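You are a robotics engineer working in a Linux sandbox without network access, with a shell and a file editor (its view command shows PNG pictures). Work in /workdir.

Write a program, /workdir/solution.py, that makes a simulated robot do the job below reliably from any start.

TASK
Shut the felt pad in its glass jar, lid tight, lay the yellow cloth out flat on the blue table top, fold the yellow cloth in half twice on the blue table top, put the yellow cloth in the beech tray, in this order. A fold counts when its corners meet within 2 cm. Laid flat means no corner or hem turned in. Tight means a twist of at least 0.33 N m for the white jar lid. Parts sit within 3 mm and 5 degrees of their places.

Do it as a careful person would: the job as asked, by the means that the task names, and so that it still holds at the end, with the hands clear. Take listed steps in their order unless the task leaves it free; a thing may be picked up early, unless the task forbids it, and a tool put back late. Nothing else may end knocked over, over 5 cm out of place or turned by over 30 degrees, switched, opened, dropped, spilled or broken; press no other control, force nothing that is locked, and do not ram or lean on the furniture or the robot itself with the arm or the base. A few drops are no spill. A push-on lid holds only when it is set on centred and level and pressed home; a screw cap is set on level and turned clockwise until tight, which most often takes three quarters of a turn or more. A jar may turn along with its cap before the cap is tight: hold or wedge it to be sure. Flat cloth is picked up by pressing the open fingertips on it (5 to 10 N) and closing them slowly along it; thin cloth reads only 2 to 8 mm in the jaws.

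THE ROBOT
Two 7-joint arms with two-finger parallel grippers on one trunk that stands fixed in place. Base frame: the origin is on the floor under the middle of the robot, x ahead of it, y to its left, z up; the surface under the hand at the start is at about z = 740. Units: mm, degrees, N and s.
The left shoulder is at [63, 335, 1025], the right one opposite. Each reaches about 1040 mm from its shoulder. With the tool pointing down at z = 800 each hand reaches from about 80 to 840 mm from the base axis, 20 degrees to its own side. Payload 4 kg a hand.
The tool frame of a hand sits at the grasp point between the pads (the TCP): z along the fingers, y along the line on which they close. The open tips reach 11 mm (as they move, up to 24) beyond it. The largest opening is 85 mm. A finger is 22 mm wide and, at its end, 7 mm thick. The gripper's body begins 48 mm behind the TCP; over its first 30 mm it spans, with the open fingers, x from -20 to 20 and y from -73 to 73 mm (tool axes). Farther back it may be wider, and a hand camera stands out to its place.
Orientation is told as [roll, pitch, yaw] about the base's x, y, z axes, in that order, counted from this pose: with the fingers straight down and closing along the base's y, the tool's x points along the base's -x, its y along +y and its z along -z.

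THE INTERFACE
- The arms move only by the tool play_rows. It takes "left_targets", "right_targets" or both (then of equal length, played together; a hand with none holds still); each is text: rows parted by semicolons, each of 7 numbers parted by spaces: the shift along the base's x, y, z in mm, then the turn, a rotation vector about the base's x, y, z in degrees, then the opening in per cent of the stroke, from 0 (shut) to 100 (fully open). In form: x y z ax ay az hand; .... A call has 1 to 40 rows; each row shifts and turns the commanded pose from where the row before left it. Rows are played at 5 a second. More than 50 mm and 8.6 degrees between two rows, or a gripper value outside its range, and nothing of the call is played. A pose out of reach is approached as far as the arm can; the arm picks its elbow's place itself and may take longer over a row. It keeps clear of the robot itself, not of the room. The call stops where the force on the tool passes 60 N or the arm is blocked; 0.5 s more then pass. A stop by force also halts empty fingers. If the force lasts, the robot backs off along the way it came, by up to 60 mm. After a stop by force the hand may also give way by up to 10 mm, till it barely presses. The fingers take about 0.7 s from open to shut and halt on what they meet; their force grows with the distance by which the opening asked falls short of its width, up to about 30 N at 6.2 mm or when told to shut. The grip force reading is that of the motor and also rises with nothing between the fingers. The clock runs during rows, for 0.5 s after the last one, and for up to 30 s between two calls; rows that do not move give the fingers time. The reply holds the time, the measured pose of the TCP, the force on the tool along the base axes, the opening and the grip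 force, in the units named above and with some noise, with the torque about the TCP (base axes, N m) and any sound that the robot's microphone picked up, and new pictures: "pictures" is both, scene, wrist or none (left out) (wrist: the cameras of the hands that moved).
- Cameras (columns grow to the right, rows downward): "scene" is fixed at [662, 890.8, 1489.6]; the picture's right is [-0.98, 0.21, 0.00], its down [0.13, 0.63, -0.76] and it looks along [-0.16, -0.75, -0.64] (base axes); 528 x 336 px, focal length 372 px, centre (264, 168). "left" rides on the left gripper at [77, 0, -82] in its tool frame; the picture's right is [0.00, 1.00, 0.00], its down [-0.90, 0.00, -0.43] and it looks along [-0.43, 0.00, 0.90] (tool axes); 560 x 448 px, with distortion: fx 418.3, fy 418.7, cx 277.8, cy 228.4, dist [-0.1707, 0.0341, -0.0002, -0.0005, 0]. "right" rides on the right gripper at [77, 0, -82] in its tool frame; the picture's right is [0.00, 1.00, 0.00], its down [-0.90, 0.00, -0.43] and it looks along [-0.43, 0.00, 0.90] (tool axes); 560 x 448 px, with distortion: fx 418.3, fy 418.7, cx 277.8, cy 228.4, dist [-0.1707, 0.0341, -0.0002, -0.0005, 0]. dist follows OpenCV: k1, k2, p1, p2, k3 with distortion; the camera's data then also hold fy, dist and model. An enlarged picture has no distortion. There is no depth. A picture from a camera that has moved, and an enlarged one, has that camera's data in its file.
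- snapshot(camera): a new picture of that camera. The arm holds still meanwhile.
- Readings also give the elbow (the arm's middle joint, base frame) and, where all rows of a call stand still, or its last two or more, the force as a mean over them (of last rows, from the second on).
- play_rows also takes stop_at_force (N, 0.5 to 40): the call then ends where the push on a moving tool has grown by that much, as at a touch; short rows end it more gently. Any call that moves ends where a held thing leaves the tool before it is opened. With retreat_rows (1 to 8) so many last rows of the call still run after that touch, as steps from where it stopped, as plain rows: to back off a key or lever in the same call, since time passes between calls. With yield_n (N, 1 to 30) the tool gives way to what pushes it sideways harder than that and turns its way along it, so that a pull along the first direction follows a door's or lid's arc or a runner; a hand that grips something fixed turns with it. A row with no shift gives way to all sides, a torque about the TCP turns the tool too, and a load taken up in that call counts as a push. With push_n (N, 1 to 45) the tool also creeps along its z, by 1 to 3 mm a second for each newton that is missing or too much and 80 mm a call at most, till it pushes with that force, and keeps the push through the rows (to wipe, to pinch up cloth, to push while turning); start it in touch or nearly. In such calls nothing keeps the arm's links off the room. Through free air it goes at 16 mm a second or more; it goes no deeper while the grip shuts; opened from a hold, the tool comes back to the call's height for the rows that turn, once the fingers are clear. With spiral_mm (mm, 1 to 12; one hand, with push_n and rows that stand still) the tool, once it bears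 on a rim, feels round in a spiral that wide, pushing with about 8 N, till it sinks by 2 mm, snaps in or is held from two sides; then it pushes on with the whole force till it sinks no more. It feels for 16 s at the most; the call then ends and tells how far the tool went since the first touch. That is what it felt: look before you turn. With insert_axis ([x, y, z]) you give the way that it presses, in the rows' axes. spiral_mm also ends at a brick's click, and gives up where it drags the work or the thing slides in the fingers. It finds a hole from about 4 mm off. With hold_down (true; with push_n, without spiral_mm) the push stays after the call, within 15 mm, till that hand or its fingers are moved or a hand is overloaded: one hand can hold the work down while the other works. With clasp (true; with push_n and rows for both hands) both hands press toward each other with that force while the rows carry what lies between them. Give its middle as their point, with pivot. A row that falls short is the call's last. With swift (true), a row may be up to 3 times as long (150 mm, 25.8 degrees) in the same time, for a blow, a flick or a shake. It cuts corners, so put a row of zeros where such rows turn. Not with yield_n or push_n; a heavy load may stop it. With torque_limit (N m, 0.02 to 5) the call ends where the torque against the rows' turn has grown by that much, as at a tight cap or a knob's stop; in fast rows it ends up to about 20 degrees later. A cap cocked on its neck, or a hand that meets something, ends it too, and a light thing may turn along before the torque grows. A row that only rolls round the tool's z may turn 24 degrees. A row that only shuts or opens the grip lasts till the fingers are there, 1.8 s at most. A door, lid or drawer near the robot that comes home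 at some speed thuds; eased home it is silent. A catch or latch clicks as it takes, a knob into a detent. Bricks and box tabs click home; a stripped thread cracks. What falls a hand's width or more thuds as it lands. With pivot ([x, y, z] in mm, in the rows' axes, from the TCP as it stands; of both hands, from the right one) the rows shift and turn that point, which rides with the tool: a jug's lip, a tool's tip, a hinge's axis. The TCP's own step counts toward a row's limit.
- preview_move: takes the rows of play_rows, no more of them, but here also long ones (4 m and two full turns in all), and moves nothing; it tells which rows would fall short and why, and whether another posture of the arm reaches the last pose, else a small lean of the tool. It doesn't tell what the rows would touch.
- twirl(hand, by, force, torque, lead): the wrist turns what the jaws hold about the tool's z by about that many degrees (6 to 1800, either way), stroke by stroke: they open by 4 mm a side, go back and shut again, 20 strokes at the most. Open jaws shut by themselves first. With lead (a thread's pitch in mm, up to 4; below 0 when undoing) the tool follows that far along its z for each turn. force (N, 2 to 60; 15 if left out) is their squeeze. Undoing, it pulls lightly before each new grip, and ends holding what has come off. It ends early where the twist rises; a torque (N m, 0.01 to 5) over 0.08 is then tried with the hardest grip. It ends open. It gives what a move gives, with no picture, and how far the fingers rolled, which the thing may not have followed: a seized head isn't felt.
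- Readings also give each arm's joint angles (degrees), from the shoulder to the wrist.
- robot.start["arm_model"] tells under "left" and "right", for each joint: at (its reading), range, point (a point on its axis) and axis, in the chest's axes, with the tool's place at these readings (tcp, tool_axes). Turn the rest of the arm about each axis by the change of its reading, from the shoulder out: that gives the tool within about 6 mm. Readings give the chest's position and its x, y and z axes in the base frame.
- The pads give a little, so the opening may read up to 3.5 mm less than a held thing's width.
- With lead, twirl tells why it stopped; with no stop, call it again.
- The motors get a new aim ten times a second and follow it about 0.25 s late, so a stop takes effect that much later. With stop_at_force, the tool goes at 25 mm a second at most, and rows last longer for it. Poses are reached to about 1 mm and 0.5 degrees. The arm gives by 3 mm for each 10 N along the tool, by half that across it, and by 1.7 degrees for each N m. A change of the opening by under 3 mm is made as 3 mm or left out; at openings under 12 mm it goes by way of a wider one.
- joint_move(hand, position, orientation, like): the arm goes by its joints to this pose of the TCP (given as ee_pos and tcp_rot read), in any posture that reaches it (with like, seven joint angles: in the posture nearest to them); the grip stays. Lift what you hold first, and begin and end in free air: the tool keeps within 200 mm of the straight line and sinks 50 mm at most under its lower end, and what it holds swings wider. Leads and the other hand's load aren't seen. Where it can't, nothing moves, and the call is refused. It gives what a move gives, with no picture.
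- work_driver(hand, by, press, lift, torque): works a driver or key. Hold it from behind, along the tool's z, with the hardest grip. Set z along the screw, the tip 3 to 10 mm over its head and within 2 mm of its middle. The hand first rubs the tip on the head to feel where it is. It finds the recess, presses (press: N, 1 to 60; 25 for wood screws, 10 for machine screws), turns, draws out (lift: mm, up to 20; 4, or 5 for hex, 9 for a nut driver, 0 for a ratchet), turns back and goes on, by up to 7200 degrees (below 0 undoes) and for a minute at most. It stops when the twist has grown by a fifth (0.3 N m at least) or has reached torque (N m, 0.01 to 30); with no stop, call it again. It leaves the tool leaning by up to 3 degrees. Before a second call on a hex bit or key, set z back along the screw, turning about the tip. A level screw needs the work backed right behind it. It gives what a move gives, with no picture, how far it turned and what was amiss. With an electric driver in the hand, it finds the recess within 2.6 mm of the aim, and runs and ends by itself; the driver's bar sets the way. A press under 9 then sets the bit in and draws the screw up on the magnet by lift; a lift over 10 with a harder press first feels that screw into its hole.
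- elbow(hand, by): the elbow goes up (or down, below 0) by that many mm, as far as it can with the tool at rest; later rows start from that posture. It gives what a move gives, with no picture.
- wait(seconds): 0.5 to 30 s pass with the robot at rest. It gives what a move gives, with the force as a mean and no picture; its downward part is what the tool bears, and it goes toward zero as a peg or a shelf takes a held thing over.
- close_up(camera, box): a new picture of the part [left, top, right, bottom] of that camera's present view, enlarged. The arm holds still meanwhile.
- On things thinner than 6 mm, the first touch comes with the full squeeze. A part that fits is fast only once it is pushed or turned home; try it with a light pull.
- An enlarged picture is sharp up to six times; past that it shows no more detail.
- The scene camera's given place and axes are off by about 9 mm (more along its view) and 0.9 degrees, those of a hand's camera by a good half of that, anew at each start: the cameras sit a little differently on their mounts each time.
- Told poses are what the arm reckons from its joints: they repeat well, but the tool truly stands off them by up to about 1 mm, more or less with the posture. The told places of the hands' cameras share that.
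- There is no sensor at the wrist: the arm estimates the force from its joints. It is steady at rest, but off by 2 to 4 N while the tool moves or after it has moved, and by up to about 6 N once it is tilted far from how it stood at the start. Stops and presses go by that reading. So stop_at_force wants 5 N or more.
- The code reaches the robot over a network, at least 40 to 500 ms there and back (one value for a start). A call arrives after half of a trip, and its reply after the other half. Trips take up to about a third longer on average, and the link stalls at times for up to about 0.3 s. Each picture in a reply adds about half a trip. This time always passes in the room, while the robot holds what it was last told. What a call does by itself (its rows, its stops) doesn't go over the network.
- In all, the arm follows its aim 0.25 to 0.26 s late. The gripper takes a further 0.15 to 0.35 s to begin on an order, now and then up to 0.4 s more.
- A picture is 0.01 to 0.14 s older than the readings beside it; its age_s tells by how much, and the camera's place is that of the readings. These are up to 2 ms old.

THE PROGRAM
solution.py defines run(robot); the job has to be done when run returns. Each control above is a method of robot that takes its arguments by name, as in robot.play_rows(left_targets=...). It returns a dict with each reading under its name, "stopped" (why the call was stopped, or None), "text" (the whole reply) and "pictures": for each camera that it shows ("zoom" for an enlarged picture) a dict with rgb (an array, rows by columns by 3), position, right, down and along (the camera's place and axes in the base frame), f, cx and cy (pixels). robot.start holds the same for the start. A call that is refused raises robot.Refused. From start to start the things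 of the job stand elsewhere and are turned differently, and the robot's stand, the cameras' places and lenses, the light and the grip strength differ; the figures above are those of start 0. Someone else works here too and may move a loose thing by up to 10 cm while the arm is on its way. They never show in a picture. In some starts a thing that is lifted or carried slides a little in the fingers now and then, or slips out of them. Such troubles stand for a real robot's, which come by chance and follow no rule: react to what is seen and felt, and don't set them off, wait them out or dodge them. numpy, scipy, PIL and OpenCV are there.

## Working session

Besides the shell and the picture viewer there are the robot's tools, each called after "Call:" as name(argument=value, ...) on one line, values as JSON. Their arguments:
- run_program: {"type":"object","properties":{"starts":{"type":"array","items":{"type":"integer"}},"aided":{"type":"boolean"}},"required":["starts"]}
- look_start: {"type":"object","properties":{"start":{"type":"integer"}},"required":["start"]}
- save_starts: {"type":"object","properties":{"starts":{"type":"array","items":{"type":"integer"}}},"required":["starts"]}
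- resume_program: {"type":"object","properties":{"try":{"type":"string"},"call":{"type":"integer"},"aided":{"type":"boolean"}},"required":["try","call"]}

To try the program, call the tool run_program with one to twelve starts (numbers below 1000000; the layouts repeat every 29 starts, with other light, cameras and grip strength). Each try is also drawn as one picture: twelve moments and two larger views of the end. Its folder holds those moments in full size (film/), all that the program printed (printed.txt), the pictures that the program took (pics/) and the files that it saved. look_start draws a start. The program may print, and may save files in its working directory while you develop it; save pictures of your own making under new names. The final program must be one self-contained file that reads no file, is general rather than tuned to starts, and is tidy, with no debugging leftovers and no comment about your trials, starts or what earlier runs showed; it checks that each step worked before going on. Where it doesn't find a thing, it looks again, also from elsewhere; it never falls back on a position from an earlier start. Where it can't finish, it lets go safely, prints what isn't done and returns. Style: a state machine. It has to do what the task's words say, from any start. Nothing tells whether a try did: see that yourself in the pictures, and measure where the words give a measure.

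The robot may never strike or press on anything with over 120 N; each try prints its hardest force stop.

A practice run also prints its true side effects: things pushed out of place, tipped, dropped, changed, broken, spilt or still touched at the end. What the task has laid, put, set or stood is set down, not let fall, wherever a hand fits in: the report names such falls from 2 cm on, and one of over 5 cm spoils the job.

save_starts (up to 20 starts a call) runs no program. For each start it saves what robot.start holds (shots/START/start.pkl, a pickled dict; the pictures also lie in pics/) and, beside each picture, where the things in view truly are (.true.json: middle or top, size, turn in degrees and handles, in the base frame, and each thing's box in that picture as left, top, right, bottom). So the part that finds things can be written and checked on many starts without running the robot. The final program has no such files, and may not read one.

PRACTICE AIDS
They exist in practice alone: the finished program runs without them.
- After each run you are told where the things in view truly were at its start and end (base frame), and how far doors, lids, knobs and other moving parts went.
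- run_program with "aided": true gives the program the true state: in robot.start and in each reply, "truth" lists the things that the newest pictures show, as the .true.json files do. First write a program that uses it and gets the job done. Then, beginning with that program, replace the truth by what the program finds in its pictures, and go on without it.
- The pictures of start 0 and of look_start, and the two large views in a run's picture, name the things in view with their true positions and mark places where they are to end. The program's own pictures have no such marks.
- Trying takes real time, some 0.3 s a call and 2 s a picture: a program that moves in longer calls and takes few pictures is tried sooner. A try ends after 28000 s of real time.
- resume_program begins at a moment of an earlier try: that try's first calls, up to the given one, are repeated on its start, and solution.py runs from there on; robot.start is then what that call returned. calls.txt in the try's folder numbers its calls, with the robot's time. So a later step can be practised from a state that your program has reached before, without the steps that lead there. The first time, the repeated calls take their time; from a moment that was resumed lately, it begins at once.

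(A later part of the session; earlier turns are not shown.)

```bash
cd /workdir && cat src/b_view.py src/c_shape.py src/e_cell.py
```

```text
# ---------------------------------------------------------------- pictures

class View:
    """A picture with its camera. `mount` corrects the told camera: a shift (mm) and a turn (degrees) in its axes."""

    def __init__(self, picture, mount=np.zeros(6), cast=(0.0, 0.0)):
        self.picture, self.cast = picture, np.array(cast, np.float32)
        told = np.array([picture["right"], picture["down"], picture["along"]], float).T
        self.position = np.asarray(picture["position"], float) + told @ mount[:3]
        self.axes = told @ cv2.Rodrigues(np.radians(mount[3:]))[0]
        self.lens = np.array([[picture["f"], 0.0, picture["cx"]], [0.0, picture.get("fy", picture["f"]), picture["cy"]],
                              [0.0, 0.0, 1.0]])
        self.distortion = np.array(picture.get("dist", np.zeros(5)), float)

    def pixels(self, points):
        """Where these points show in the picture."""
        local = (np.asarray(points, float) - self.position) @ self.axes
        plane = np.clip(local[..., :2] / np.maximum(local[..., 2:], 1e-3), -1.5, 1.5)
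        x, y, r2 = plane[..., 0], plane[..., 1], (plane ** 2).sum(-1)
        k1, k2, p1, p2, k3 = self.distortion
        scale = 1.0 + r2 * (k1 + r2 * (k2 + r2 * k3))
        bent = np.stack([x * scale + 2 * p1 * x * y + p2 * (r2 + 2 * x * x),
                         y * scale + p1 * (r2 + 2 * y * y) + 2 * p2 * x * y], -1)
        return np.where(r2[..., None] < 1.5, bent * np.diag(self.lens)[:2] + self.lens[:2, 2] - 0.5, -1e3)

    def ground(self, pixels, z):
        """Where the rays through these pixels meet the level z."""
        plane = cv2.undistortPoints(np.asarray(pixels, float).reshape(-1, 1, 2) + 0.5, self.lens, self.distortion)[:, 0]
        rays = np.column_stack([plane, np.ones(len(plane))]) @ self.axes.T
        return (self.position + rays * (z - self.position[2]) / np.minimum(rays[:, 2:], -1e-3))[:, :2]

    def sample(self, image, xy, z):
        """The image's values at a grid of places on the level z; zero where the picture ends."""
        places = np.concatenate([xy, np.full(xy.shape[:-1] + (1,), z)], -1)
        return cv2.remap(image.astype(np.float32), self.pixels(places).astype(np.float32), None, cv2.INTER_LINEAR)

    @cached_property
    def logs(self):
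        return np.log(cv2.GaussianBlur(self.picture["rgb"].astype(np.float32), (0, 0), 0.7) + 4.0)

    @cached_property
    def tints(self):
        """How red (against green) and how yellow (green against blue) each pixel is; grey has neither."""
        return -np.diff(self.logs, axis=2) - self.cast

    @cached_property
    def light(self):
        """Brightness on a log scale, counted from that of the blue top."""
        light = self.logs.mean(2)
        return light - np.median(light[self.blue] if self.blue.any() else light)

    @cached_property
    def blue(self):
        return (self.tints.sum(2) < -0.42) & (self.picture["rgb"][..., 2] > 35)

    @cached_property
    def yellow(self):
        red, yellow = self.tints.transpose(2, 0, 1)
        return (yellow > 0.22) & (red < 0.42 * yellow) & (red > -0.05) & (self.light > -1.3)

    @cached_property
    def wooden(self):
        red, yellow = self.tints.transpose(2, 0, 1)
        return (yellow > 0.18) & (red >= 0.42 * yellow) & (self.light > -1.0)

    @cached_property
    def orange(self):
        return self.wooden & (self.tints.sum(2) > 0.68)

    @cached_property
    def white(self):
        return (np.abs(self.tints).max(2) < 0.14) & (self.light > 0.1)

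    @cached_property
    def hidden(self):
        """Where the black fingers or the picture's border hide the top."""
        grey = (np.abs(self.tints).max(2) < 0.2) & (self.light < 0.3)
        grey = ndimage.binary_opening(grey, iterations=2)
        labels = ndimage.label(grey)[0]
        hidden = np.isin(labels, labels[-3][labels[-3] > 0])
        hidden[[0, -1]] = hidden[:, [0, -1]] = True
        return hidden

    def colour_cast(self):
        """The camera's cast, told by the blue top; None if too little of it shows."""
        if self.blue.sum() < 6000:
            return None
        return self.cast + np.median(self.tints[self.blue], axis=0) - BLUE_TINTS


def blobs(mask, least=20):
    """The outlines of a mask's patches in pixels, the largest first."""
    outlines = cv2.findContours(mask.astype(np.uint8), cv2.RETR_EXTERNAL, cv2.CHAIN_APPROX_NONE)[0]
    return [outline[:, 0] for outline in sorted(outlines, key=cv2.contourArea, reverse=True)
            if cv2.contourArea(outline) >= least]


@dataclass(frozen=True)
class Disc:
    """A round thing: the level at which it is looked for and its radius there, its outer radius and its height,
    the TCP's level for gripping it, and the opening asked for then."""
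    name: str
    level: float
    mark: float
    radius: float
    height: float
    grip: float
    squeeze: float


JAR = Disc("jar", TOP + 60.0, 25.3, 29.0, 60.0, TOP + 48.0, 0.0)
PAD = Disc("pad", TOP + 14.0, 17.0, 17.0, 24.0, TOP + 37.0, 27.0)
LID = Disc("lid", TOP + 13.5, 29.0, 29.3, 14.0, TOP + 23.0, 0.0)
SHUT_JAR = Disc("shut jar", TOP + 63.0, 29.0, 29.3, 66.0, TOP + 48.0, 0.0)
SHOWN = {JAR: 0.36, PAD: 0.3, LID: 0.5, SHUT_JAR: 0.5}  # the least score of a thing that is there


def find_disc(view, disc, table, near=None, within=130.0, least=1.0, tray=None):
    """The middle of the jar's dark rim, the white lid or the orange pad, and how well it shows (0 to 1).
    The part `least` of it has to be in the picture. It is not looked for in the tray."""
    step, area = (1.0, table) if near is None else (0.5, Patch(near, table.u, np.full(2, within)))
    xy = area.grid(step, 45.0)
    r = np.hypot(*np.meshgrid(*[np.arange(-44.0, 44.1, step)] * 2)).astype(np.float32)
    if disc is JAR:
        size = int(9 / step) | 1
        lines = cv2.morphologyEx(view.sample(view.light, xy, disc.level), cv2.MORPH_BLACKHAT, np.ones((size, size)))
        image, inner = np.clip(lines / 0.35, 0.0, 1.0), np.exp(-((r - disc.mark) / 1.2) ** 2)
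        outer = ((np.abs(r - disc.mark) > 4.0) & (np.abs(r - disc.mark) < 9.0)).astype(np.float32)
    else:
        image = view.sample(view.orange if disc is PAD else view.white, xy, disc.level)
        inner, outer = (r < disc.mark).astype(np.float32), ((r > disc.mark) & (r < disc.mark + 12.0)).astype(np.float32)
    shown = view.sample(np.ones(view.light.shape), xy, disc.level)
    means = [cv2.filter2D(image, -1, part) / np.maximum(cv2.filter2D(shown, -1, part), least * part.sum())
             for part in (inner, outer)]
    score = means[0] - means[1]
    score[(np.abs(table.local(xy)) > table.half - 8.0).any(-1) | (np.abs(area.local(xy)) > area.half).any(-1)] = 0.0
    if tray:
        score[(np.abs(tray.local(xy)) < tray.half + 15.0).all(-1)] = 0.0
    best = np.unravel_index(score.argmax(), score.shape)
    weights = np.clip(score - 0.9 * score[best], 0.0, None) * (np.linalg.norm(xy - xy[best], axis=-1) < 12.0) + 1e-12
    return (xy * weights[..., None]).sum((0, 1)) / weights.sum(), float(score[best])


def find_tray(view, table):
    """The tray by its rim, or None if it does not show whole."""
    xy = table.grid(2.0, 30.0)
    wood = ndimage.binary_fill_holes(view.sample(view.wooden, xy, TRAY_RIM) > 0.5)
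    found = blobs(cv2.morphologyEx(wood.astype(np.uint8), cv2.MORPH_OPEN,
                                   cv2.getStructuringElement(cv2.MORPH_ELLIPSE, (31, 31))))
    tray = Patch.around(xy[found[0][:, 1], found[0][:, 0]]) if found else None
    return replace(tray, half=TRAY_HALF) if tray and np.abs(tray.half - TRAY_HALF).max() < 15.0 else None


@dataclass
class Corner:
    """A place on the cloth's outline to take it by: the way along the line to be held, the way into the cloth,
    and the best angle between the latter and the line on which the fingers close. The fingers stand `inset` along
    that line, the outer one `outer` into the cloth. An `exact` pinch can't be turned or shifted to fit."""
    point: np.ndarray
    along: np.ndarray
    inward: np.ndarray
    angle: float = 0.0
    inset: float = 9.0
    outer: float = 7.0
    exact: bool = False
    loose: bool = False
    roll: float = 0.0


@dataclass
class Outline:
    """The cloth's outline, anticlockwise at steps of 2 mm, and whether all of it showed."""
    points: np.ndarray
    whole: bool = True

    @staticmethod
    def through(points, whole=True):
        points = np.vstack([points, points[:1]])
        lengths = np.concatenate([[0.0], np.cumsum(np.linalg.norm(np.diff(points, axis=0), axis=1))])
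        marks = np.arange(0.0, lengths[-1], 2.0)
        return Outline(np.column_stack([np.interp(marks, lengths, points[:, k]) for k in (0, 1)]), whole)

    @staticmethod
    def find(view, table, level=TOP + 2.0):
        xy = table.grid(1.0, 60.0)
        yellow = ndimage.binary_closing(view.yellow, iterations=2)
        yellow &= ndimage.binary_dilation(ndimage.binary_erosion(yellow, iterations=2), iterations=5)
        found = blobs(view.sample(yellow, xy, level) > 0.5, least=2500)
        if not found:
            return None
        rows, columns = found[0][::-1, 1], found[0][::-1, 0]
        hidden = view.sample(ndimage.binary_dilation(view.hidden, iterations=3), xy[rows, columns][None], level)[0] > 0
        on_top = (np.abs(table.local(xy[rows, columns])) < table.half - 8.0).all(1)
        points = ndimage.gaussian_filter1d(xy[rows, columns], 1.2, axis=0, mode="wrap")
        return Outline.through(points, not (hidden & on_top).any())

    @property
    def share(self):
        """The part of the cloth's full area that the outline encloses."""
        return cv2.contourArea(self.points.astype(np.float32)) / CLOTH.prod()

    @property
    def middle(self):
        moments = cv2.moments(self.points.astype(np.float32))
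        return np.array([moments["m10"], moments["m01"]]) / moments["m00"]

    def depth(self, xy):
        """How far inside of the outline a place lies."""
        return cv2.pointPolygonTest(self.points.astype(np.float32), (float(xy[0]), float(xy[1])), True)

    def stretch(self, index, sense, start, end):
        """The points from start to end mm on from the index, forward (sense 1) or back (sense -1)."""
        return self.points[(index + sense * np.arange(int(start / 2), int(end / 2) + 1)) % len(self.points)]

    def way(self, index, sense, start=6.0, end=36.0):
        """The way that the outline takes from the index."""
        run = self.stretch(index, sense, start, end)
        return unit(run[len(run) // 2:].mean(0) - run[:len(run) // 2].mean(0))

    def angle(self, index):
        """The inner angle of the outline at the index."""
        return (bearing(self.way(index, -1)) - bearing(self.way(index, 1))) % 360.0

    def tips(self, reach=7, apart=17):
        """The indices of the outline's outer corners, judged over `reach` steps to each side and so many steps apart."""
        before, after = self.points - np.roll(self.points, reach, 0), np.roll(self.points, -reach, 0) - self.points
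        turns = wrap(np.degrees(np.arctan2(after[:, 1], after[:, 0]) - np.arctan2(before[:, 1], before[:, 0])))
        return np.flatnonzero((turns > 25.0) & (turns == ndimage.maximum_filter1d(turns, apart, mode="wrap")))

    def stagger(self, corner):
        """How far apart the tips of the layers show round this corner of a folded cloth."""
        tips = self.points[self.tips(3, 7)]
        tips = tips[np.linalg.norm(tips - corner, axis=1) < 70.0]
        return cdist(tips, tips).max() if len(tips) else np.inf

    def straight(self, index, sense):
        """For how many mm the outline runs on from the index without a bend."""
        run = self.stretch(index, sense, 0.0, 410.0) - self.points[index]
        bows = np.abs(run @ left_of(units(run).T)) * (np.arange(len(run))[:, None] <= np.arange(len(run)))
        bent = bows.max(0) > 4.0 + 0.035 * np.linalg.norm(run, axis=1)
        return 2.0 * (np.argmax(bent) - 1 if bent.any() else len(run) - 1)

    def corner(self, first, second):
        """The corner that points out between two ways at right angles, by the stretches of outline next to it."""
        index = int((self.points @ (first + second)).argmax())
        near = self.stretch(index, 1, -40.0, 40.0)
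        return first * np.percentile(near @ first, 88) + second * np.percentile(near @ second, 88)

    def corners(self):
        """The four corners of a roughly square-cornered outline, anticlockwise, starting with a long side."""
        box = Patch.around(self.points)
        return np.array([self.corner(box.u * i, box.v * j) for i, j in ((-1, -1), (1, -1), (1, 1), (-1, 1))])


def sides_of(corners):
    return np.linalg.norm(np.roll(corners, -1, 0) - corners, axis=1)


def side_corners(corners, k):
    """The two corners of the side from the k-th corner of a rectangle to the next."""
    along = unit(corners[(k + 1) % 4] - corners[k])
    return [Corner(corners[k], along, left_of(along)), Corner(corners[(k + 1) % 4], -along, left_of(along))]


# ---------------------------------------------------------------- looking about

def view_offers(side, target, distance, spin_by=0.0, aim=(17.0, 0.0), slant=0.0):
    """Poses from which the hand's camera sees the target, as nearly `slant` from straight above as may be."""
    way = azimuth(side, target)
    for angle in np.arange(-16.0, 57.0, 8.0):
        down, out = ray(angle)
        lean = ray(way) * angle + turned(np.array(aim), way + spin_by)
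        if norm(lean) < 66.0:
            yield Pose(target - distance * at(ray(way) * out, -down), way + spin_by, lean, abs(angle - slant)).carrying(CAMERA)


class Cell:
    """The arms and cameras, and what is known of the top and the things on it."""

    def __init__(self, robot):
        self.arms = Arms(robot)
        self.mounts = {camera: np.zeros(6) for camera in SIDES + ("scene",)}
        self.casts = {camera: np.zeros(2) for camera in self.mounts}
        self.top = self.tray = self.outline = None
        self.blue, self.places = [], {}

    def table(self, without=(), cloth=False):
        """The top with the things that the hands have to keep off."""
        things = [[*xy, TOP + disc.height, disc.radius] for disc, xy in self.places.items() if disc not in without]
        if self.tray:
            rim = Outline.through(replace(self.tray, half=self.tray.half - 4.0).corners).points[::8]
            things += [[*xy, TRAY_RIM, 7.0] for xy in rim]
        if cloth and self.outline:
            spots = np.vstack([self.outline.points[::7], Patch.around(self.outline.points).grid(25.0).reshape(-1, 2)])
            depths = [self.outline.depth(xy) for xy in spots]
            things += [[*xy, TOP + min(25.0 + 1.2 * depth, 85.0), min(depth, 17.0) + 1.0]
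                       for xy, depth in zip(spots, depths) if depth > -1.0]
        return replace(self.top, things=np.reshape(things, (-1, 4)))

    def nearer(self, xy):
        return min(SIDES, key=lambda side: norm(xy - SHOULDER[side][:2]))

    def view(self, camera):
        """The camera's picture from the newest reply, or else a new one."""
        picture = (self.arms.reply.get("pictures") or {}).get(camera)
        if picture is None:
            picture = self.arms.call("snapshot", camera=camera)["pictures"][camera]
        cast = View(picture, cast=self.casts[camera]).colour_cast()
        if cast is not None:
            self.casts[camera] = cast
        return View(picture, self.mounts[camera], self.casts[camera])

    def enlarged(self, camera, view, outline):
        """The part of the camera's view that holds this outline."""
        pixels = view.pixels([at(xy, TOP) for xy in outline.points[::4]])
        box = np.clip([*pixels.min(0) - 25.0, *pixels.max(0) + 25.0], 0.0, np.tile(view.light.shape[::-1], 2))
        picture = self.arms.call("close_up", camera=camera, box=box.astype(int).tolist())["pictures"]["zoom"]
        return View(picture, self.mounts[camera], self.casts[camera])

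    def away(self, side):
        return norm(self.arms.pose(side).p - self.top.rest(side).p) > 20.0

    def retire(self, sides=SIDES):
        """Takes these hands to rest: together, or else one by one, if need be by the joints."""
        arms = self.arms
        ways = {side: self.top.way(side, arms.pose(side), self.top.rest(side)) for side in sides if self.away(side)}
        if ways and arms.can_play(ways):
            return arms.go(ways, tolerance=15.0)
        for side in sorted(ways, key=lambda side: not arms.can_play({side: ways[side]})):
            if arms.can_play({side: ways[side]}):
                arms.go({side: ways[side]}, tolerance=15.0)
            else:
                arms.swing(side, self.top.rest(side))

    def travel(self, goals, gap=STROKE, pictures="none"):
        """Takes empty hands to their goals, and any other to rest. Tells whether there was a way."""
        for _ in range(2):
            ways = {side: self.top.way(side, self.arms.pose(side), goals.get(side) or self.top.rest(side), gap) + [Step(rows=2)]
                    for side in SIDES if side in goals or self.away(side)}
            if self.arms.can_play(ways):
                self.arms.go(ways, pictures=pictures)
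                return True
            self.retire()
        return False

    def look(self, side, target, distance, **how):
        """The view of a hand's camera on the target from this far or a little more; None if the hand can't get there."""
        for further in (0.0, 70.0, 140.0, 210.0):
            pose = self.table().first(side, view_offers(side, target, distance + further, **how))
            if pose and pose.p[2] > TOP + 120.0 and self.travel({side: pose}, pictures="wrist"):
                return self.view(side)
        return None

    def find_top(self):
        """A first idea of the blue top, from the fixed camera; the arms may hide parts of it, each time others."""
        view = self.view("scene")
        self.blue += [view.ground(blob, TOP) for blob in blobs(ndimage.binary_opening(view.blue), least=600)[:2]]
        if not self.blue:
            raise Trouble("the blue top does not show")
        fits = (Table.around(np.vstack(parts)) for count in (1, 2, 3) for parts in itertools.combinations(self.blue, count))
        self.top = min(fits, key=lambda top: norm(top.half - TOP_HALF))

    def survey(self, shift=0.0):
        """Looks over the whole top, and measures it and the tray. Returns the views."""
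        views = []
        for part in (0.5, 0.0, -0.55):
            xy = self.top.point(part * self.top.half[0] + shift, 0.0)
            views.append(self.look(self.nearer(xy), at(xy, TOP), 620.0, slant=8.0 + abs(shift) / 8.0))
        views = list(filter(None, views))
        if len(views) < 2:
            raise Trouble("the top can't be looked over")
        edges = [view.ground(blob, TOP) for view in views for blob in blobs(ndimage.binary_opening(view.blue, iterations=2), 1500)]
        self.top = Table.around(np.vstack([edge for edge in edges if self.top.margin(edge.mean(0)) > 0.0]))
        self.tray = next(filter(None, (find_tray(view, self.top) for view in views)), self.tray)
        outlines = list(filter(None, (Outline.find(view, self.top) for view in views)))
        self.outline = max(outlines, key=lambda outline: (outline.whole, outline.share), default=None)
        return views

    def search(self, discs):
        """Looks for these things all over the top, from other places each time, till all have shown."""
        for shift in (0.0, -110.0, 110.0):
            views = self.survey(shift)
            found = {disc: max((find_disc(view, disc, self.top, tray=self.tray) for view in views), key=lambda hit: hit[1])
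                     for disc in discs}
            self.places = {disc: xy for disc, (xy, score) in found.items() if score > SHOWN[disc]}
            if len(self.places) == len(discs) and self.tray:
                return True
        return False

    def spot(self, disc, view):
        """Looks for the thing near its last place; notes and returns how far it has gone, or raises Trouble."""
        xy, score = find_disc(view, disc, self.top, self.places[disc]) if view else (None, 0.0)
        if score < SHOWN[disc]:
            raise Trouble(f"the {disc.name} does not show where it was")
        gone, self.places[disc] = norm(xy - self.places[disc]), xy
        return gone

    def calibrate(self, side, known):
        """Finds how the hand's camera truly sits, from views of the jar's rim; `known`: the jar's place is known well."""
        sights = []
        for distance, spin_by, aim in ((520.0, 0.0, (12.0, 20.0)), (520.0, 0.0, (12.0, -20.0)), (230.0, -60.0, (8.0, -12.0)),
                                       (230.0, 0.0, (34.0, 0.0)), (230.0, 60.0, (8.0, 12.0))):
            view = self.look(side, at(self.places[JAR], JAR.level), distance, spin_by=spin_by, aim=aim)
            if view is None:
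                continue
            guesses = [View(view.picture, np.array([0.0, 0.0, forward, 0.0, 0.0, 0.0]), view.cast) for forward in range(-24, 25, 8)]
            (xy, score), view = max(((find_disc(guess, JAR, self.top, self.places[JAR], 40.0), guess) for guess in guesses),
                                    key=lambda hit: hit[0][1])
            if score > SHOWN[JAR]:
                rim = at(xy, JAR.level)
                sights.append((view.picture, view.pixels(rim), 0.5 + norm(rim - view.position) / 700.0))

        def misfit(x):
            misses = [(View(picture, x[:6]).ground(pixel, JAR.level)[0] - self.places[JAR] - x[6:]) / spread
                      for picture, pixel, spread in sights]
            return np.concatenate(misses + [x[:3] / [3.5, 3.5, 7.0], x[3:6] / 0.4, x[6:] / (1.0 if known else 30.0)])

        fit = least_squares(misfit, np.zeros(8))
        if len(sights) >= (2 if known else 3) and np.abs(fit.fun[:-8]).max() < 3.5:
            self.mounts[side], self.places[JAR] = fit.x[:6], self.places[JAR] + fit.x[6:]
        elif not known:
            raise Trouble(f"the views of the jar from the {side} hand do not agree")

    def look_at_cloth(self, near, level, closely):
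        """The cloth's whole outline, seen from above, and if wished enlarged; it is looked for round `near` first."""
        side, best = self.nearer(near), None
        for hand, distance, spin_by in ((side, 620.0, 0.0), (side, 680.0, 0.0), (side, 680.0, 40.0), (OTHER[side], 680.0, 0.0)):
            view = self.look(hand, at(near, TOP), distance, spin_by=spin_by, aim=(20.0, 0.0), slant=8.0)
            outline = view and Outline.find(view, self.top, level)
            if outline:
                best, near = outline, Patch.around(outline.points).centre
                if outline.whole:
                    best = closely and Outline.find(self.enlarged(hand, view, outline), self.top, level) or outline
                    break
        if best is None:
            self.survey()
            best = self.outline
        if best is None:
            raise Trouble("the cloth does not show")
        self.outline = best
        return best

    def look_at_tray(self):
        view = self.look(self.nearer(self.tray.centre), at(self.tray.centre, TOP), 560.0, slant=8.0)
        tray = view and find_tray(view, self.top)
        if tray:
            self.tray = tray
        else:
            self.survey()

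    def let_go(self):
        """Sets down whatever the hands may hold, opens them and takes them up."""
        arms = self.arms
        shut = [side for side in SIDES if arms.asked[side] < arms.gap(side) - 1.0]
        if shut and self.top:
            inward = max(60.0 - self.top.half[1] - self.top.local(arms.pose(side).p)[1] for side in shut)
            if inward > 45.0:
                arms.play({side: [Step(arms.pose(side).shifted(at(self.top.v * (inward + 60.0), 0.0)), speed=100.0)] for side in shut})
            for side in shut:
                pose = arms.pose(side)
                arms.play({side: [Step(pose.raised(min(0.0, TOP + 27.0 - pose.p[2])), speed=100.0)]}, stop_at_force=7.0)
        arms.play({side: [Step(gap=min(STROKE, max(arms.gap(side) + 22.0, PINCH)), rows=5, ramp=True)] for side in SIDES})
        low = [side for side in SIDES if arms.pose(side).p[2] < TRAVEL]
        if low:
            arms.play({side: [Step(arms.pose(side).shifted(-45.0 * arms.pose(side).axes[:, 2] + 10.0 * UP), speed=100.0),
                              Step(arms.pose(side).shifted(-45.0 * arms.pose(side).axes[:, 2] + 110.0 * UP))] for side in low})
```

```bash
cd /workdir && ls runs | awk -F_ '{print $1}' | uniq -c | tr '\n' ' '; echo; ls runs/062_start97 runs/068_start122 | head -40; cat tools/f4.py; python tools/f4.py 068; cat tools/sum.py | head -40
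```

```text
      1 003       1 004      12 005       1 006       1 007       2 008       1 009       1 010       1 011       1 012       1 013      12 014      12 015       1 016       1 017       3 018       6 019       4 020      12 021       1 022       1 023       1 024      12 025       1 026      12 027      12 028       1 029       1 030       1 031       1 032       1 033       1 034       1 035       1 036       1 037       1 038       1 039       1 040       1 041       1 042      12 043       1 044      12 045       1 046       1 047      12 048       1 049       1 050       1 051       1 052       1 053       1 054       1 055       1 056       1 057       1 058       1 059       1 060       1 061      12 062       1 063       1 064       1 065       1 066       1 067      12 068       1 069       1 070 
runs/062_start97:
calls.txt
film
film.png
log.txt
pics
printed.txt
rec.pkl
solution.py
states.pkl

runs/068_start122:
calls.txt
film
film.png
log.txt
my_231_shut_f2.png
my_240_shut_f2.png
my_245_hung_f2.png
pics
printed.txt
rec.pkl
solution.py
states.pkl
import re,sys,glob,numpy as np
# fold-2 and tow story: offsets of the corners
for d in sorted(sum([glob.glob(f'/workdir/runs/{a}*') for a in sys.argv[1:]],[])):
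    st=''; out=[]; idx=None
    for l in open(d+'/log.txt'):
        if l.startswith('STATE'): st=l.split()[1]
        if l.startswith('PRINT') or 'Traceback' in l or 'Error' in l or l.startswith('END'): out.append('  '+l[:190].strip())
        if st not in('second_fold','stow','check'): continue
        if 'PLAN' in l or 'STOW' in l: out.append('  '+l[:150].strip())
        elif (' now ' in l or 'LOOK' in l) and ' q [' in l:
            q=np.array(eval(re.search(r'q (\[\[.*\]\])',l)[1]),float); D=np.linalg.norm(q[:,None]-q,axis=2)
            if st=='second_fold' and 'LOOK' in l:
                a=0; b=int(np.argsort(D[0])[1]); c,e=[i for i in range(4) if i not in(a,b)]
                if abs(c-a)%2==0: c,e=e,c
                idx=[a,b,c,e] if q[a,2]+q[c,2]>=q[b,2]+q[e,2] else [b,a,e,c]
            head=l.split(' open ')[0].strip(); head=re.sub(r'whole \w+ flat \w+ ','',head).replace('TRUE','')
            Q=q[idx or [0,1,2,3]]
            out.append(f"    {head[:52]:52s} W-U1 {(Q[1]-Q[0]).astype(int)} W-U2 {(Q[3]-Q[2]).astype(int)}"+(f" U2-U1 {(Q[2]-Q[0]).astype(int)} z {int(Q[0,2])} max {D.max():.0f}" if D.max()<150 else f" lenU {D[idx[0],idx[2]]:.0f} W+{D[idx[1],idx[3]]-D[idx[0],idx[2]]:.0f}"))
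    if out: print(d.split('/')[-1]); print('\n'.join(out))
068_start118
  PRINT lid: the lid did not sit level on the jar
  PRINT flatten: joint_move was refused: it found no way there; nothing moved
  END 1169.3 real 1964
068_start119
  PRINT lid: the lid did not sit level on the jar
  PRINT lid: the lid did not sit level on the jar
  PRINT lid: the lid did not sit level on the jar
    LOOK share 0.503 sides [353. 188. 350. 189.] miss 5  W-U1 [ 82 -96   0] W-U2 [ 2 -3 -1] lenU 349 W+-81
  PLAN fold True span 161->0.0 cost 176 turn 22 way 22 edge [-152    0] l[-115  -41] cl0 tilt0 r[-114 -202] cl0 tilt40
    now half l 13.3/4 r 14.1/3                           W-U1 [ 79 -87   0] W-U2 [ 2 -3 -1] lenU 282 W+-65
    now shut l 3.7/25 r 14.1/3                           W-U1 [ 79 -88   0] W-U2 [ 2 -3 -1] lenU 282 W+-66
    now half l 3.7/26 r 18.9/5                           W-U1 [ 89 -79   0] W-U2 [ 1 -3 -1] lenU 237 W+-44
    now shut l 3.7/26 r 5.5/18                           W-U1 [ 85 -80   0] W-U2 [ 1 -3 -1] lenU 230 W+-48
    now hung l 3.7/26 r 5.2/17                           W-U1 [ 4  2 -7] W-U2 [-3  5 -5] U2-U1 [  2 -13   1] z 793 max 17
    now landed l 3.3/26 r 5.2/17                         W-U1 [ 6  6 -2] W-U2 [-2  9  2] U2-U1 [ 7 -9 -5] z 746 max 15
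    LOOK share 0.252 sides [187. 178. 188. 175.] miss 9  W-U1 [ 5  5 -1] W-U2 [-2  9  2] U2-U1 [  6 -10  -4] z 745 max 15
  STOW 4 (['right'], 12, 'turn', -27)
    now half l 85.1/0 r 15.2/2                           W-U1 [ 4  5 -1] W-U2 [-2  8  2] U2-U1 [ 5 -9 -4] z 745 max 14
    now shut l 85.1/0 r 4.8/25                           W-U1 [ 4  5 -1] W-U2 [-2  9  2] U2-U1 [  5 -10  -4] z 745 max 15
  PRINT stow: stopped in row 20 (right hand): the force on the tool passed its limit at 60 N (the readings are from after the stop); the commanded pose is now the measured one
    LOOK share 0.208 sides [188. 151. 190. 138.] miss 11 W-U1 [ 4  0 -1] W-U2 [2 9 2] U2-U1 [ -2 -12  -4] z 745 max 14
  END 1283.0 real 2253
068_start120
    LOOK share 0.500 sides [357. 181. 357. 186.] miss 17 W-U1 [14 -7  0] W-U2 [ 0  1 -2] lenU 352 W+6
    LOOK share 0.500 sides [361. 177. 355. 182.] miss 31 W-U1 [ 29 -26   0] W-U2 [ 24 -15  -7] lenU 350 W+4
  END 1173.7 real 2252
068_start122
    LOOK share 0.504 sides [350. 188. 357. 188.] miss 4  W-U1 [  3 -11   0] W-U2 [ 2 -2 -3] lenU 349 W+9
  PLAN fold True span 160->0.0 cost 95 turn -0 way 0 edge [-174 -119] l[-127 -146] cl0 tilt40 r[-127   13] cl0 tilt0
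    now half l 16.0/7 r 12.7/3                           W-U1 [  3 -11   0] W-U2 [ 2  0 -2] lenU 280 W+11
    now shut l 16.0/5 r 3.2/21                           W-U1 [  2 -11   0] W-U2 [ 3  0 -2] lenU 280 W+11
    now half l 15.3/5 r 3.2/21                           W-U1 [  2 -11   0] W-U2 [ 1 -5 -1] lenU 270 W+6
    now shut l 8.0/20 r 3.2/20                           W-U1 [  2 -11   0] W-U2 [ 1 -5 -1] lenU 267 W+6
    now hung l 4.8/14 r 3.2/21                           W-U1 [ -2   4 -18] W-U2 [  4 -14  -5] U2-U1 [  2  17 -11] z 789 max 20
    now landed l 5.2/14 r 3.2/21                         W-U1 [ 4 15  1] W-U2 [ 5  5 -3] U2-U1 [ 7 12  5] z 742 max 21
    LOOK share 0.254 sides [193. 176. 182. 181.] miss 11 W-U1 [ 5 14  0] W-U2 [ 5  5 -3] U2-U1 [ 8 11  4] z 743 max 21
  STOW 4 (['right'], 13, 'turn', 14)
    now half l 85.3/0 r 16.0/5                           W-U1 [ 4 15  1] W-U2 [ 5  6 -2] U2-U1 [7 8 4] z 743 max 19
    now shut l 85.3/0 r 14.0/20                          W-U1 [ 4 15  1] W-U2 [ 5  5 -2] U2-U1 [7 8 4] z 743 max 18
    now opened l 85.3/0 r 34.4/0                         W-U1 [-1 15  2] W-U2 [ 9 19 -3] U2-U1 [  1 -13   6] z 748 max 28
    LOOK share 0.263 sides [181. 181. 191. 190.] miss 21 W-U1 [-1 15  2] W-U2 [ 9 20 -3] U2-U1 [  1 -13   6] z 748 max 28
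  END 1152.9 real 2358
068_start126
  END 1179.6 real 2313
068_start127
  PRINT second_fold: stopped in row 2 (right hand): the arm was blocked; the commanded pose is now the measured one
  PRINT second_fold: stopped in row 2 (right hand): the arm was blocked; the commanded pose is now the measured one
    LOOK share 0.504 sides [378. 173. 379. 177.] miss 4  W-U1 [  9 -10   0] W-U2 [-10   4 -17] lenU 373 W+5
  PLAN fold True span 147->0.0 cost 128 turn 5 way 0 edge [-217 -124] l[-154 -191] cl-5 tilt40 r[-143  -44] cl-5 tilt0
    now half l 16.8/5 r 13.2/3                           W-U1 [11 -7  0] W-U2 [ -9   5 -19] lenU 310 W+6
    now shut l 16.5/7 r 2.7/21                           W-U1 [11 -6  0] W-U2 [-10   6 -21] lenU 308 W+6
    now half l 87.9/2 r 2.7/21                           W-U1 [10 -8  0] W-U2 [ -9   2 -16] lenU 325 W+7
    now shut l 14.1/18 r 2.4/21                          W-U1 [10 -7  0] W-U2 [ -9   3 -17] lenU 304 W+7
    now hung l 2.7/7 r 2.4/21                            W-U1 [ 62 -67 -34] W-U2 [ 62 -31 -38] U2-U1 [ -6 -75  -4] z 783 max 127
    now landed l 3.3/6 r 2.4/21                          W-U1 [109 -54   0] W-U2 [91 12  0] U2-U1 [ 29 -69   0] z 741 max 133
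    LOOK share 0.309 sides [207. 152. 243. 173.] miss 13 W-U1 [105 -57   0] W-U2 [91 12  0] U2-U1 [ 25 -72   0] z 741 max 131
  END 1154.5 real 2343
068_start131
  PRINT flatten: the fingers caught no cloth
  END 1163.5 real 2351
068_start132
  PRINT flatten: the fingers caught no cloth
    LOOK share 0.519 sides [379. 178. 376. 187.] miss 36 W-U1 [28 18  0] W-U2 [10 -8 -3] lenU 373 W+-4
  END 1185.0 real 2256
068_start135
  PRINT tighten: the jar has been moved
    LOOK share 0.507 sides [353. 188. 357. 188.] miss 1  W-U1 [ 1  0 -1] W-U2 [ 2  0 -2] lenU 356 W+-0
  PLAN fold True span 156->0.0 cost 235 turn -0 way -180 edge [-81   0] l[-165   16] cl0 tilt0 r[-165 -138] cl9 tilt40
    now half l 14.0/3 r 14.0/4                           W-U1 [ 2  0 -1] W-U2 [ 2  1 -1] lenU 284 W+1
    now shut l 2.9/33 r 14.0/4                           W-U1 [ 2  0 -1] W-U2 [ 2  1 -1] lenU 284 W+1
    now half l 2.9/32 r 13.0/5                           W-U1 [ 2  0 -1] W-U2 [ 1  1 -1] lenU 206 W+1
    now shut l 2.9/33 r 4.0/33                           W-U1 [ 2  1 -1] W-U2 [ 2  1 -1] lenU 212 W+0
    now hung l 2.9/32 r 4.0/32                           W-U1 [ 13  11 -14] W-U2 [-3 -3 -1] U2-U1 [ 39   4 -35] z 829 max 53
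    now landed l 2.9/33 r 4.0/33                         W-U1 [ 8 -9 -4] W-U2 [ 0 -4  2] U2-U1 [ 31 -22  -4] z 745 max 41
    LOOK share 0.270 sides [211. 179. 189. 176.] miss 40 W-U1 [ 4 -8 -3] W-U2 [ 1 -4  2] U2-U1 [ 27 -21  -3] z 744 max 38
  END 1187.1 real 2454
068_start136
    LOOK share 0.504 sides [353. 187. 356. 187.] miss 4  W-U1 [ 0  1 -1] W-U2 [ 0  6 -2] lenU 352 W+5
  PRINT flatten: stopped in row 29 (right hand): the force on the tool passed its limit at 68 N (the readings are from after the stop) (hand on the other arm); the commanded pose is now the me
  END 1195.5 real 2555
068_start138
  PRINT tighten: joint_move was refused: it found no way there; nothing moved
  PRINT flatten: the cloth can't be laid at this span
  PRINT flatten: the fingers caught no cloth
  END 1176.8 real 2244
068_start140
  PRINT pad: the jar is not where it was
  PRINT lid: stopped in row 7 (left hand): the held thing left the tool; the commanded pose is now the measured one
    LOOK share 0.500 sides [376. 183. 378. 162.] miss 32 W-U1 [17 -2 -1] W-U2 [-13 -28   1] lenU 373 W+5
  END 1213.7 real 2350
import sys,glob,re,pickle,numpy as np
from scipy.spatial.distance import pdist
# compact story of the cloth part of each run
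for d in sorted(sum([glob.glob(f'/workdir/runs/{a}*' if 'start' not in a else f'/workdir/runs/{a}') for a in sys.argv[1:]],[]),key=lambda d:int(d.split('start')[1])):
    out=[]; state=''
    for l in open(d+'/log.txt'):
        if l.startswith('STATE'):
            s=l.split()[1]
            if s!=state and s not in('begin','calibrate','stand_jar'): out.append(f"<{s[:6]} {float(l.split()[3][2:]):.0f}>")
            state=s
        elif 'LOOK' in l:
            m=re.search(r'share ([\d.]+).*flat (\w+).*miss (\S+)',l); t=re.search(r'q (\[\[.*\]\])',l)
            o=f"{float(m[1]):.2f}"+('F' if m[2]=='True' else '')
            if t and state!='flatten':
                q=np.array(eval(t[1]),float); D=np.sort(pdist(q))
                o+=f"(est {m[3]} true {D[0]:.0f},{D[1]:.0f})" if state=='second_fold' else f"(est {m[3]} true max {D[-1]:.0f})"
            out.append(o)
        elif 'PLAN' in l:
            m=re.search(r'fold (\w+) span (\d+)->([\d.]+) cost (\d+) turn (\S+)((?: flip)?(?: whole)?) way (\S+)',l)
            out.append(f"[{'FOLD ' if m[1]=='True' else ''}{m[2]}{'S' if float(m[3]) else ''} t{m[5]}{m[6].replace(' flip','f').replace(' whole','W')} w{m[7]}]")
        elif 'STOW' in l: out.append('[STOW '+' '.join(re.findall(r"'(right|left)'",l))+' '+' '.join(re.findall(r"', (-?\d+)",l))+']')
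        elif 'VERDICT' in l: out.append('=='+l.split()[-1]+'==')
        elif 'SWEEP' in l: out.append('SW'+l.split()[1])
        elif 'VARIANT' in l: out.append('{'+l.split()[1]+'}')
        elif 'STRETCH' in l: out.append('>'+l.split()[-1])
        elif 'PREVIEW' in l: out[-1:]=[out[-1]+'x'] if out else []
        elif 'PULL' in l: out.append('PULL' if 'True' in l else 'nopull')
        elif l.startswith('PRINT'): out.append('!'+l[6:].strip()[:60]+'!')
        elif 'left the tool' in l and out[-1]!='LOST': out.append('LOST')
        elif l.startswith('Traceback'): out.append('EXC')
    print(d.split('/')[-1][:3],d.split('start')[1],' '.join(out))
```

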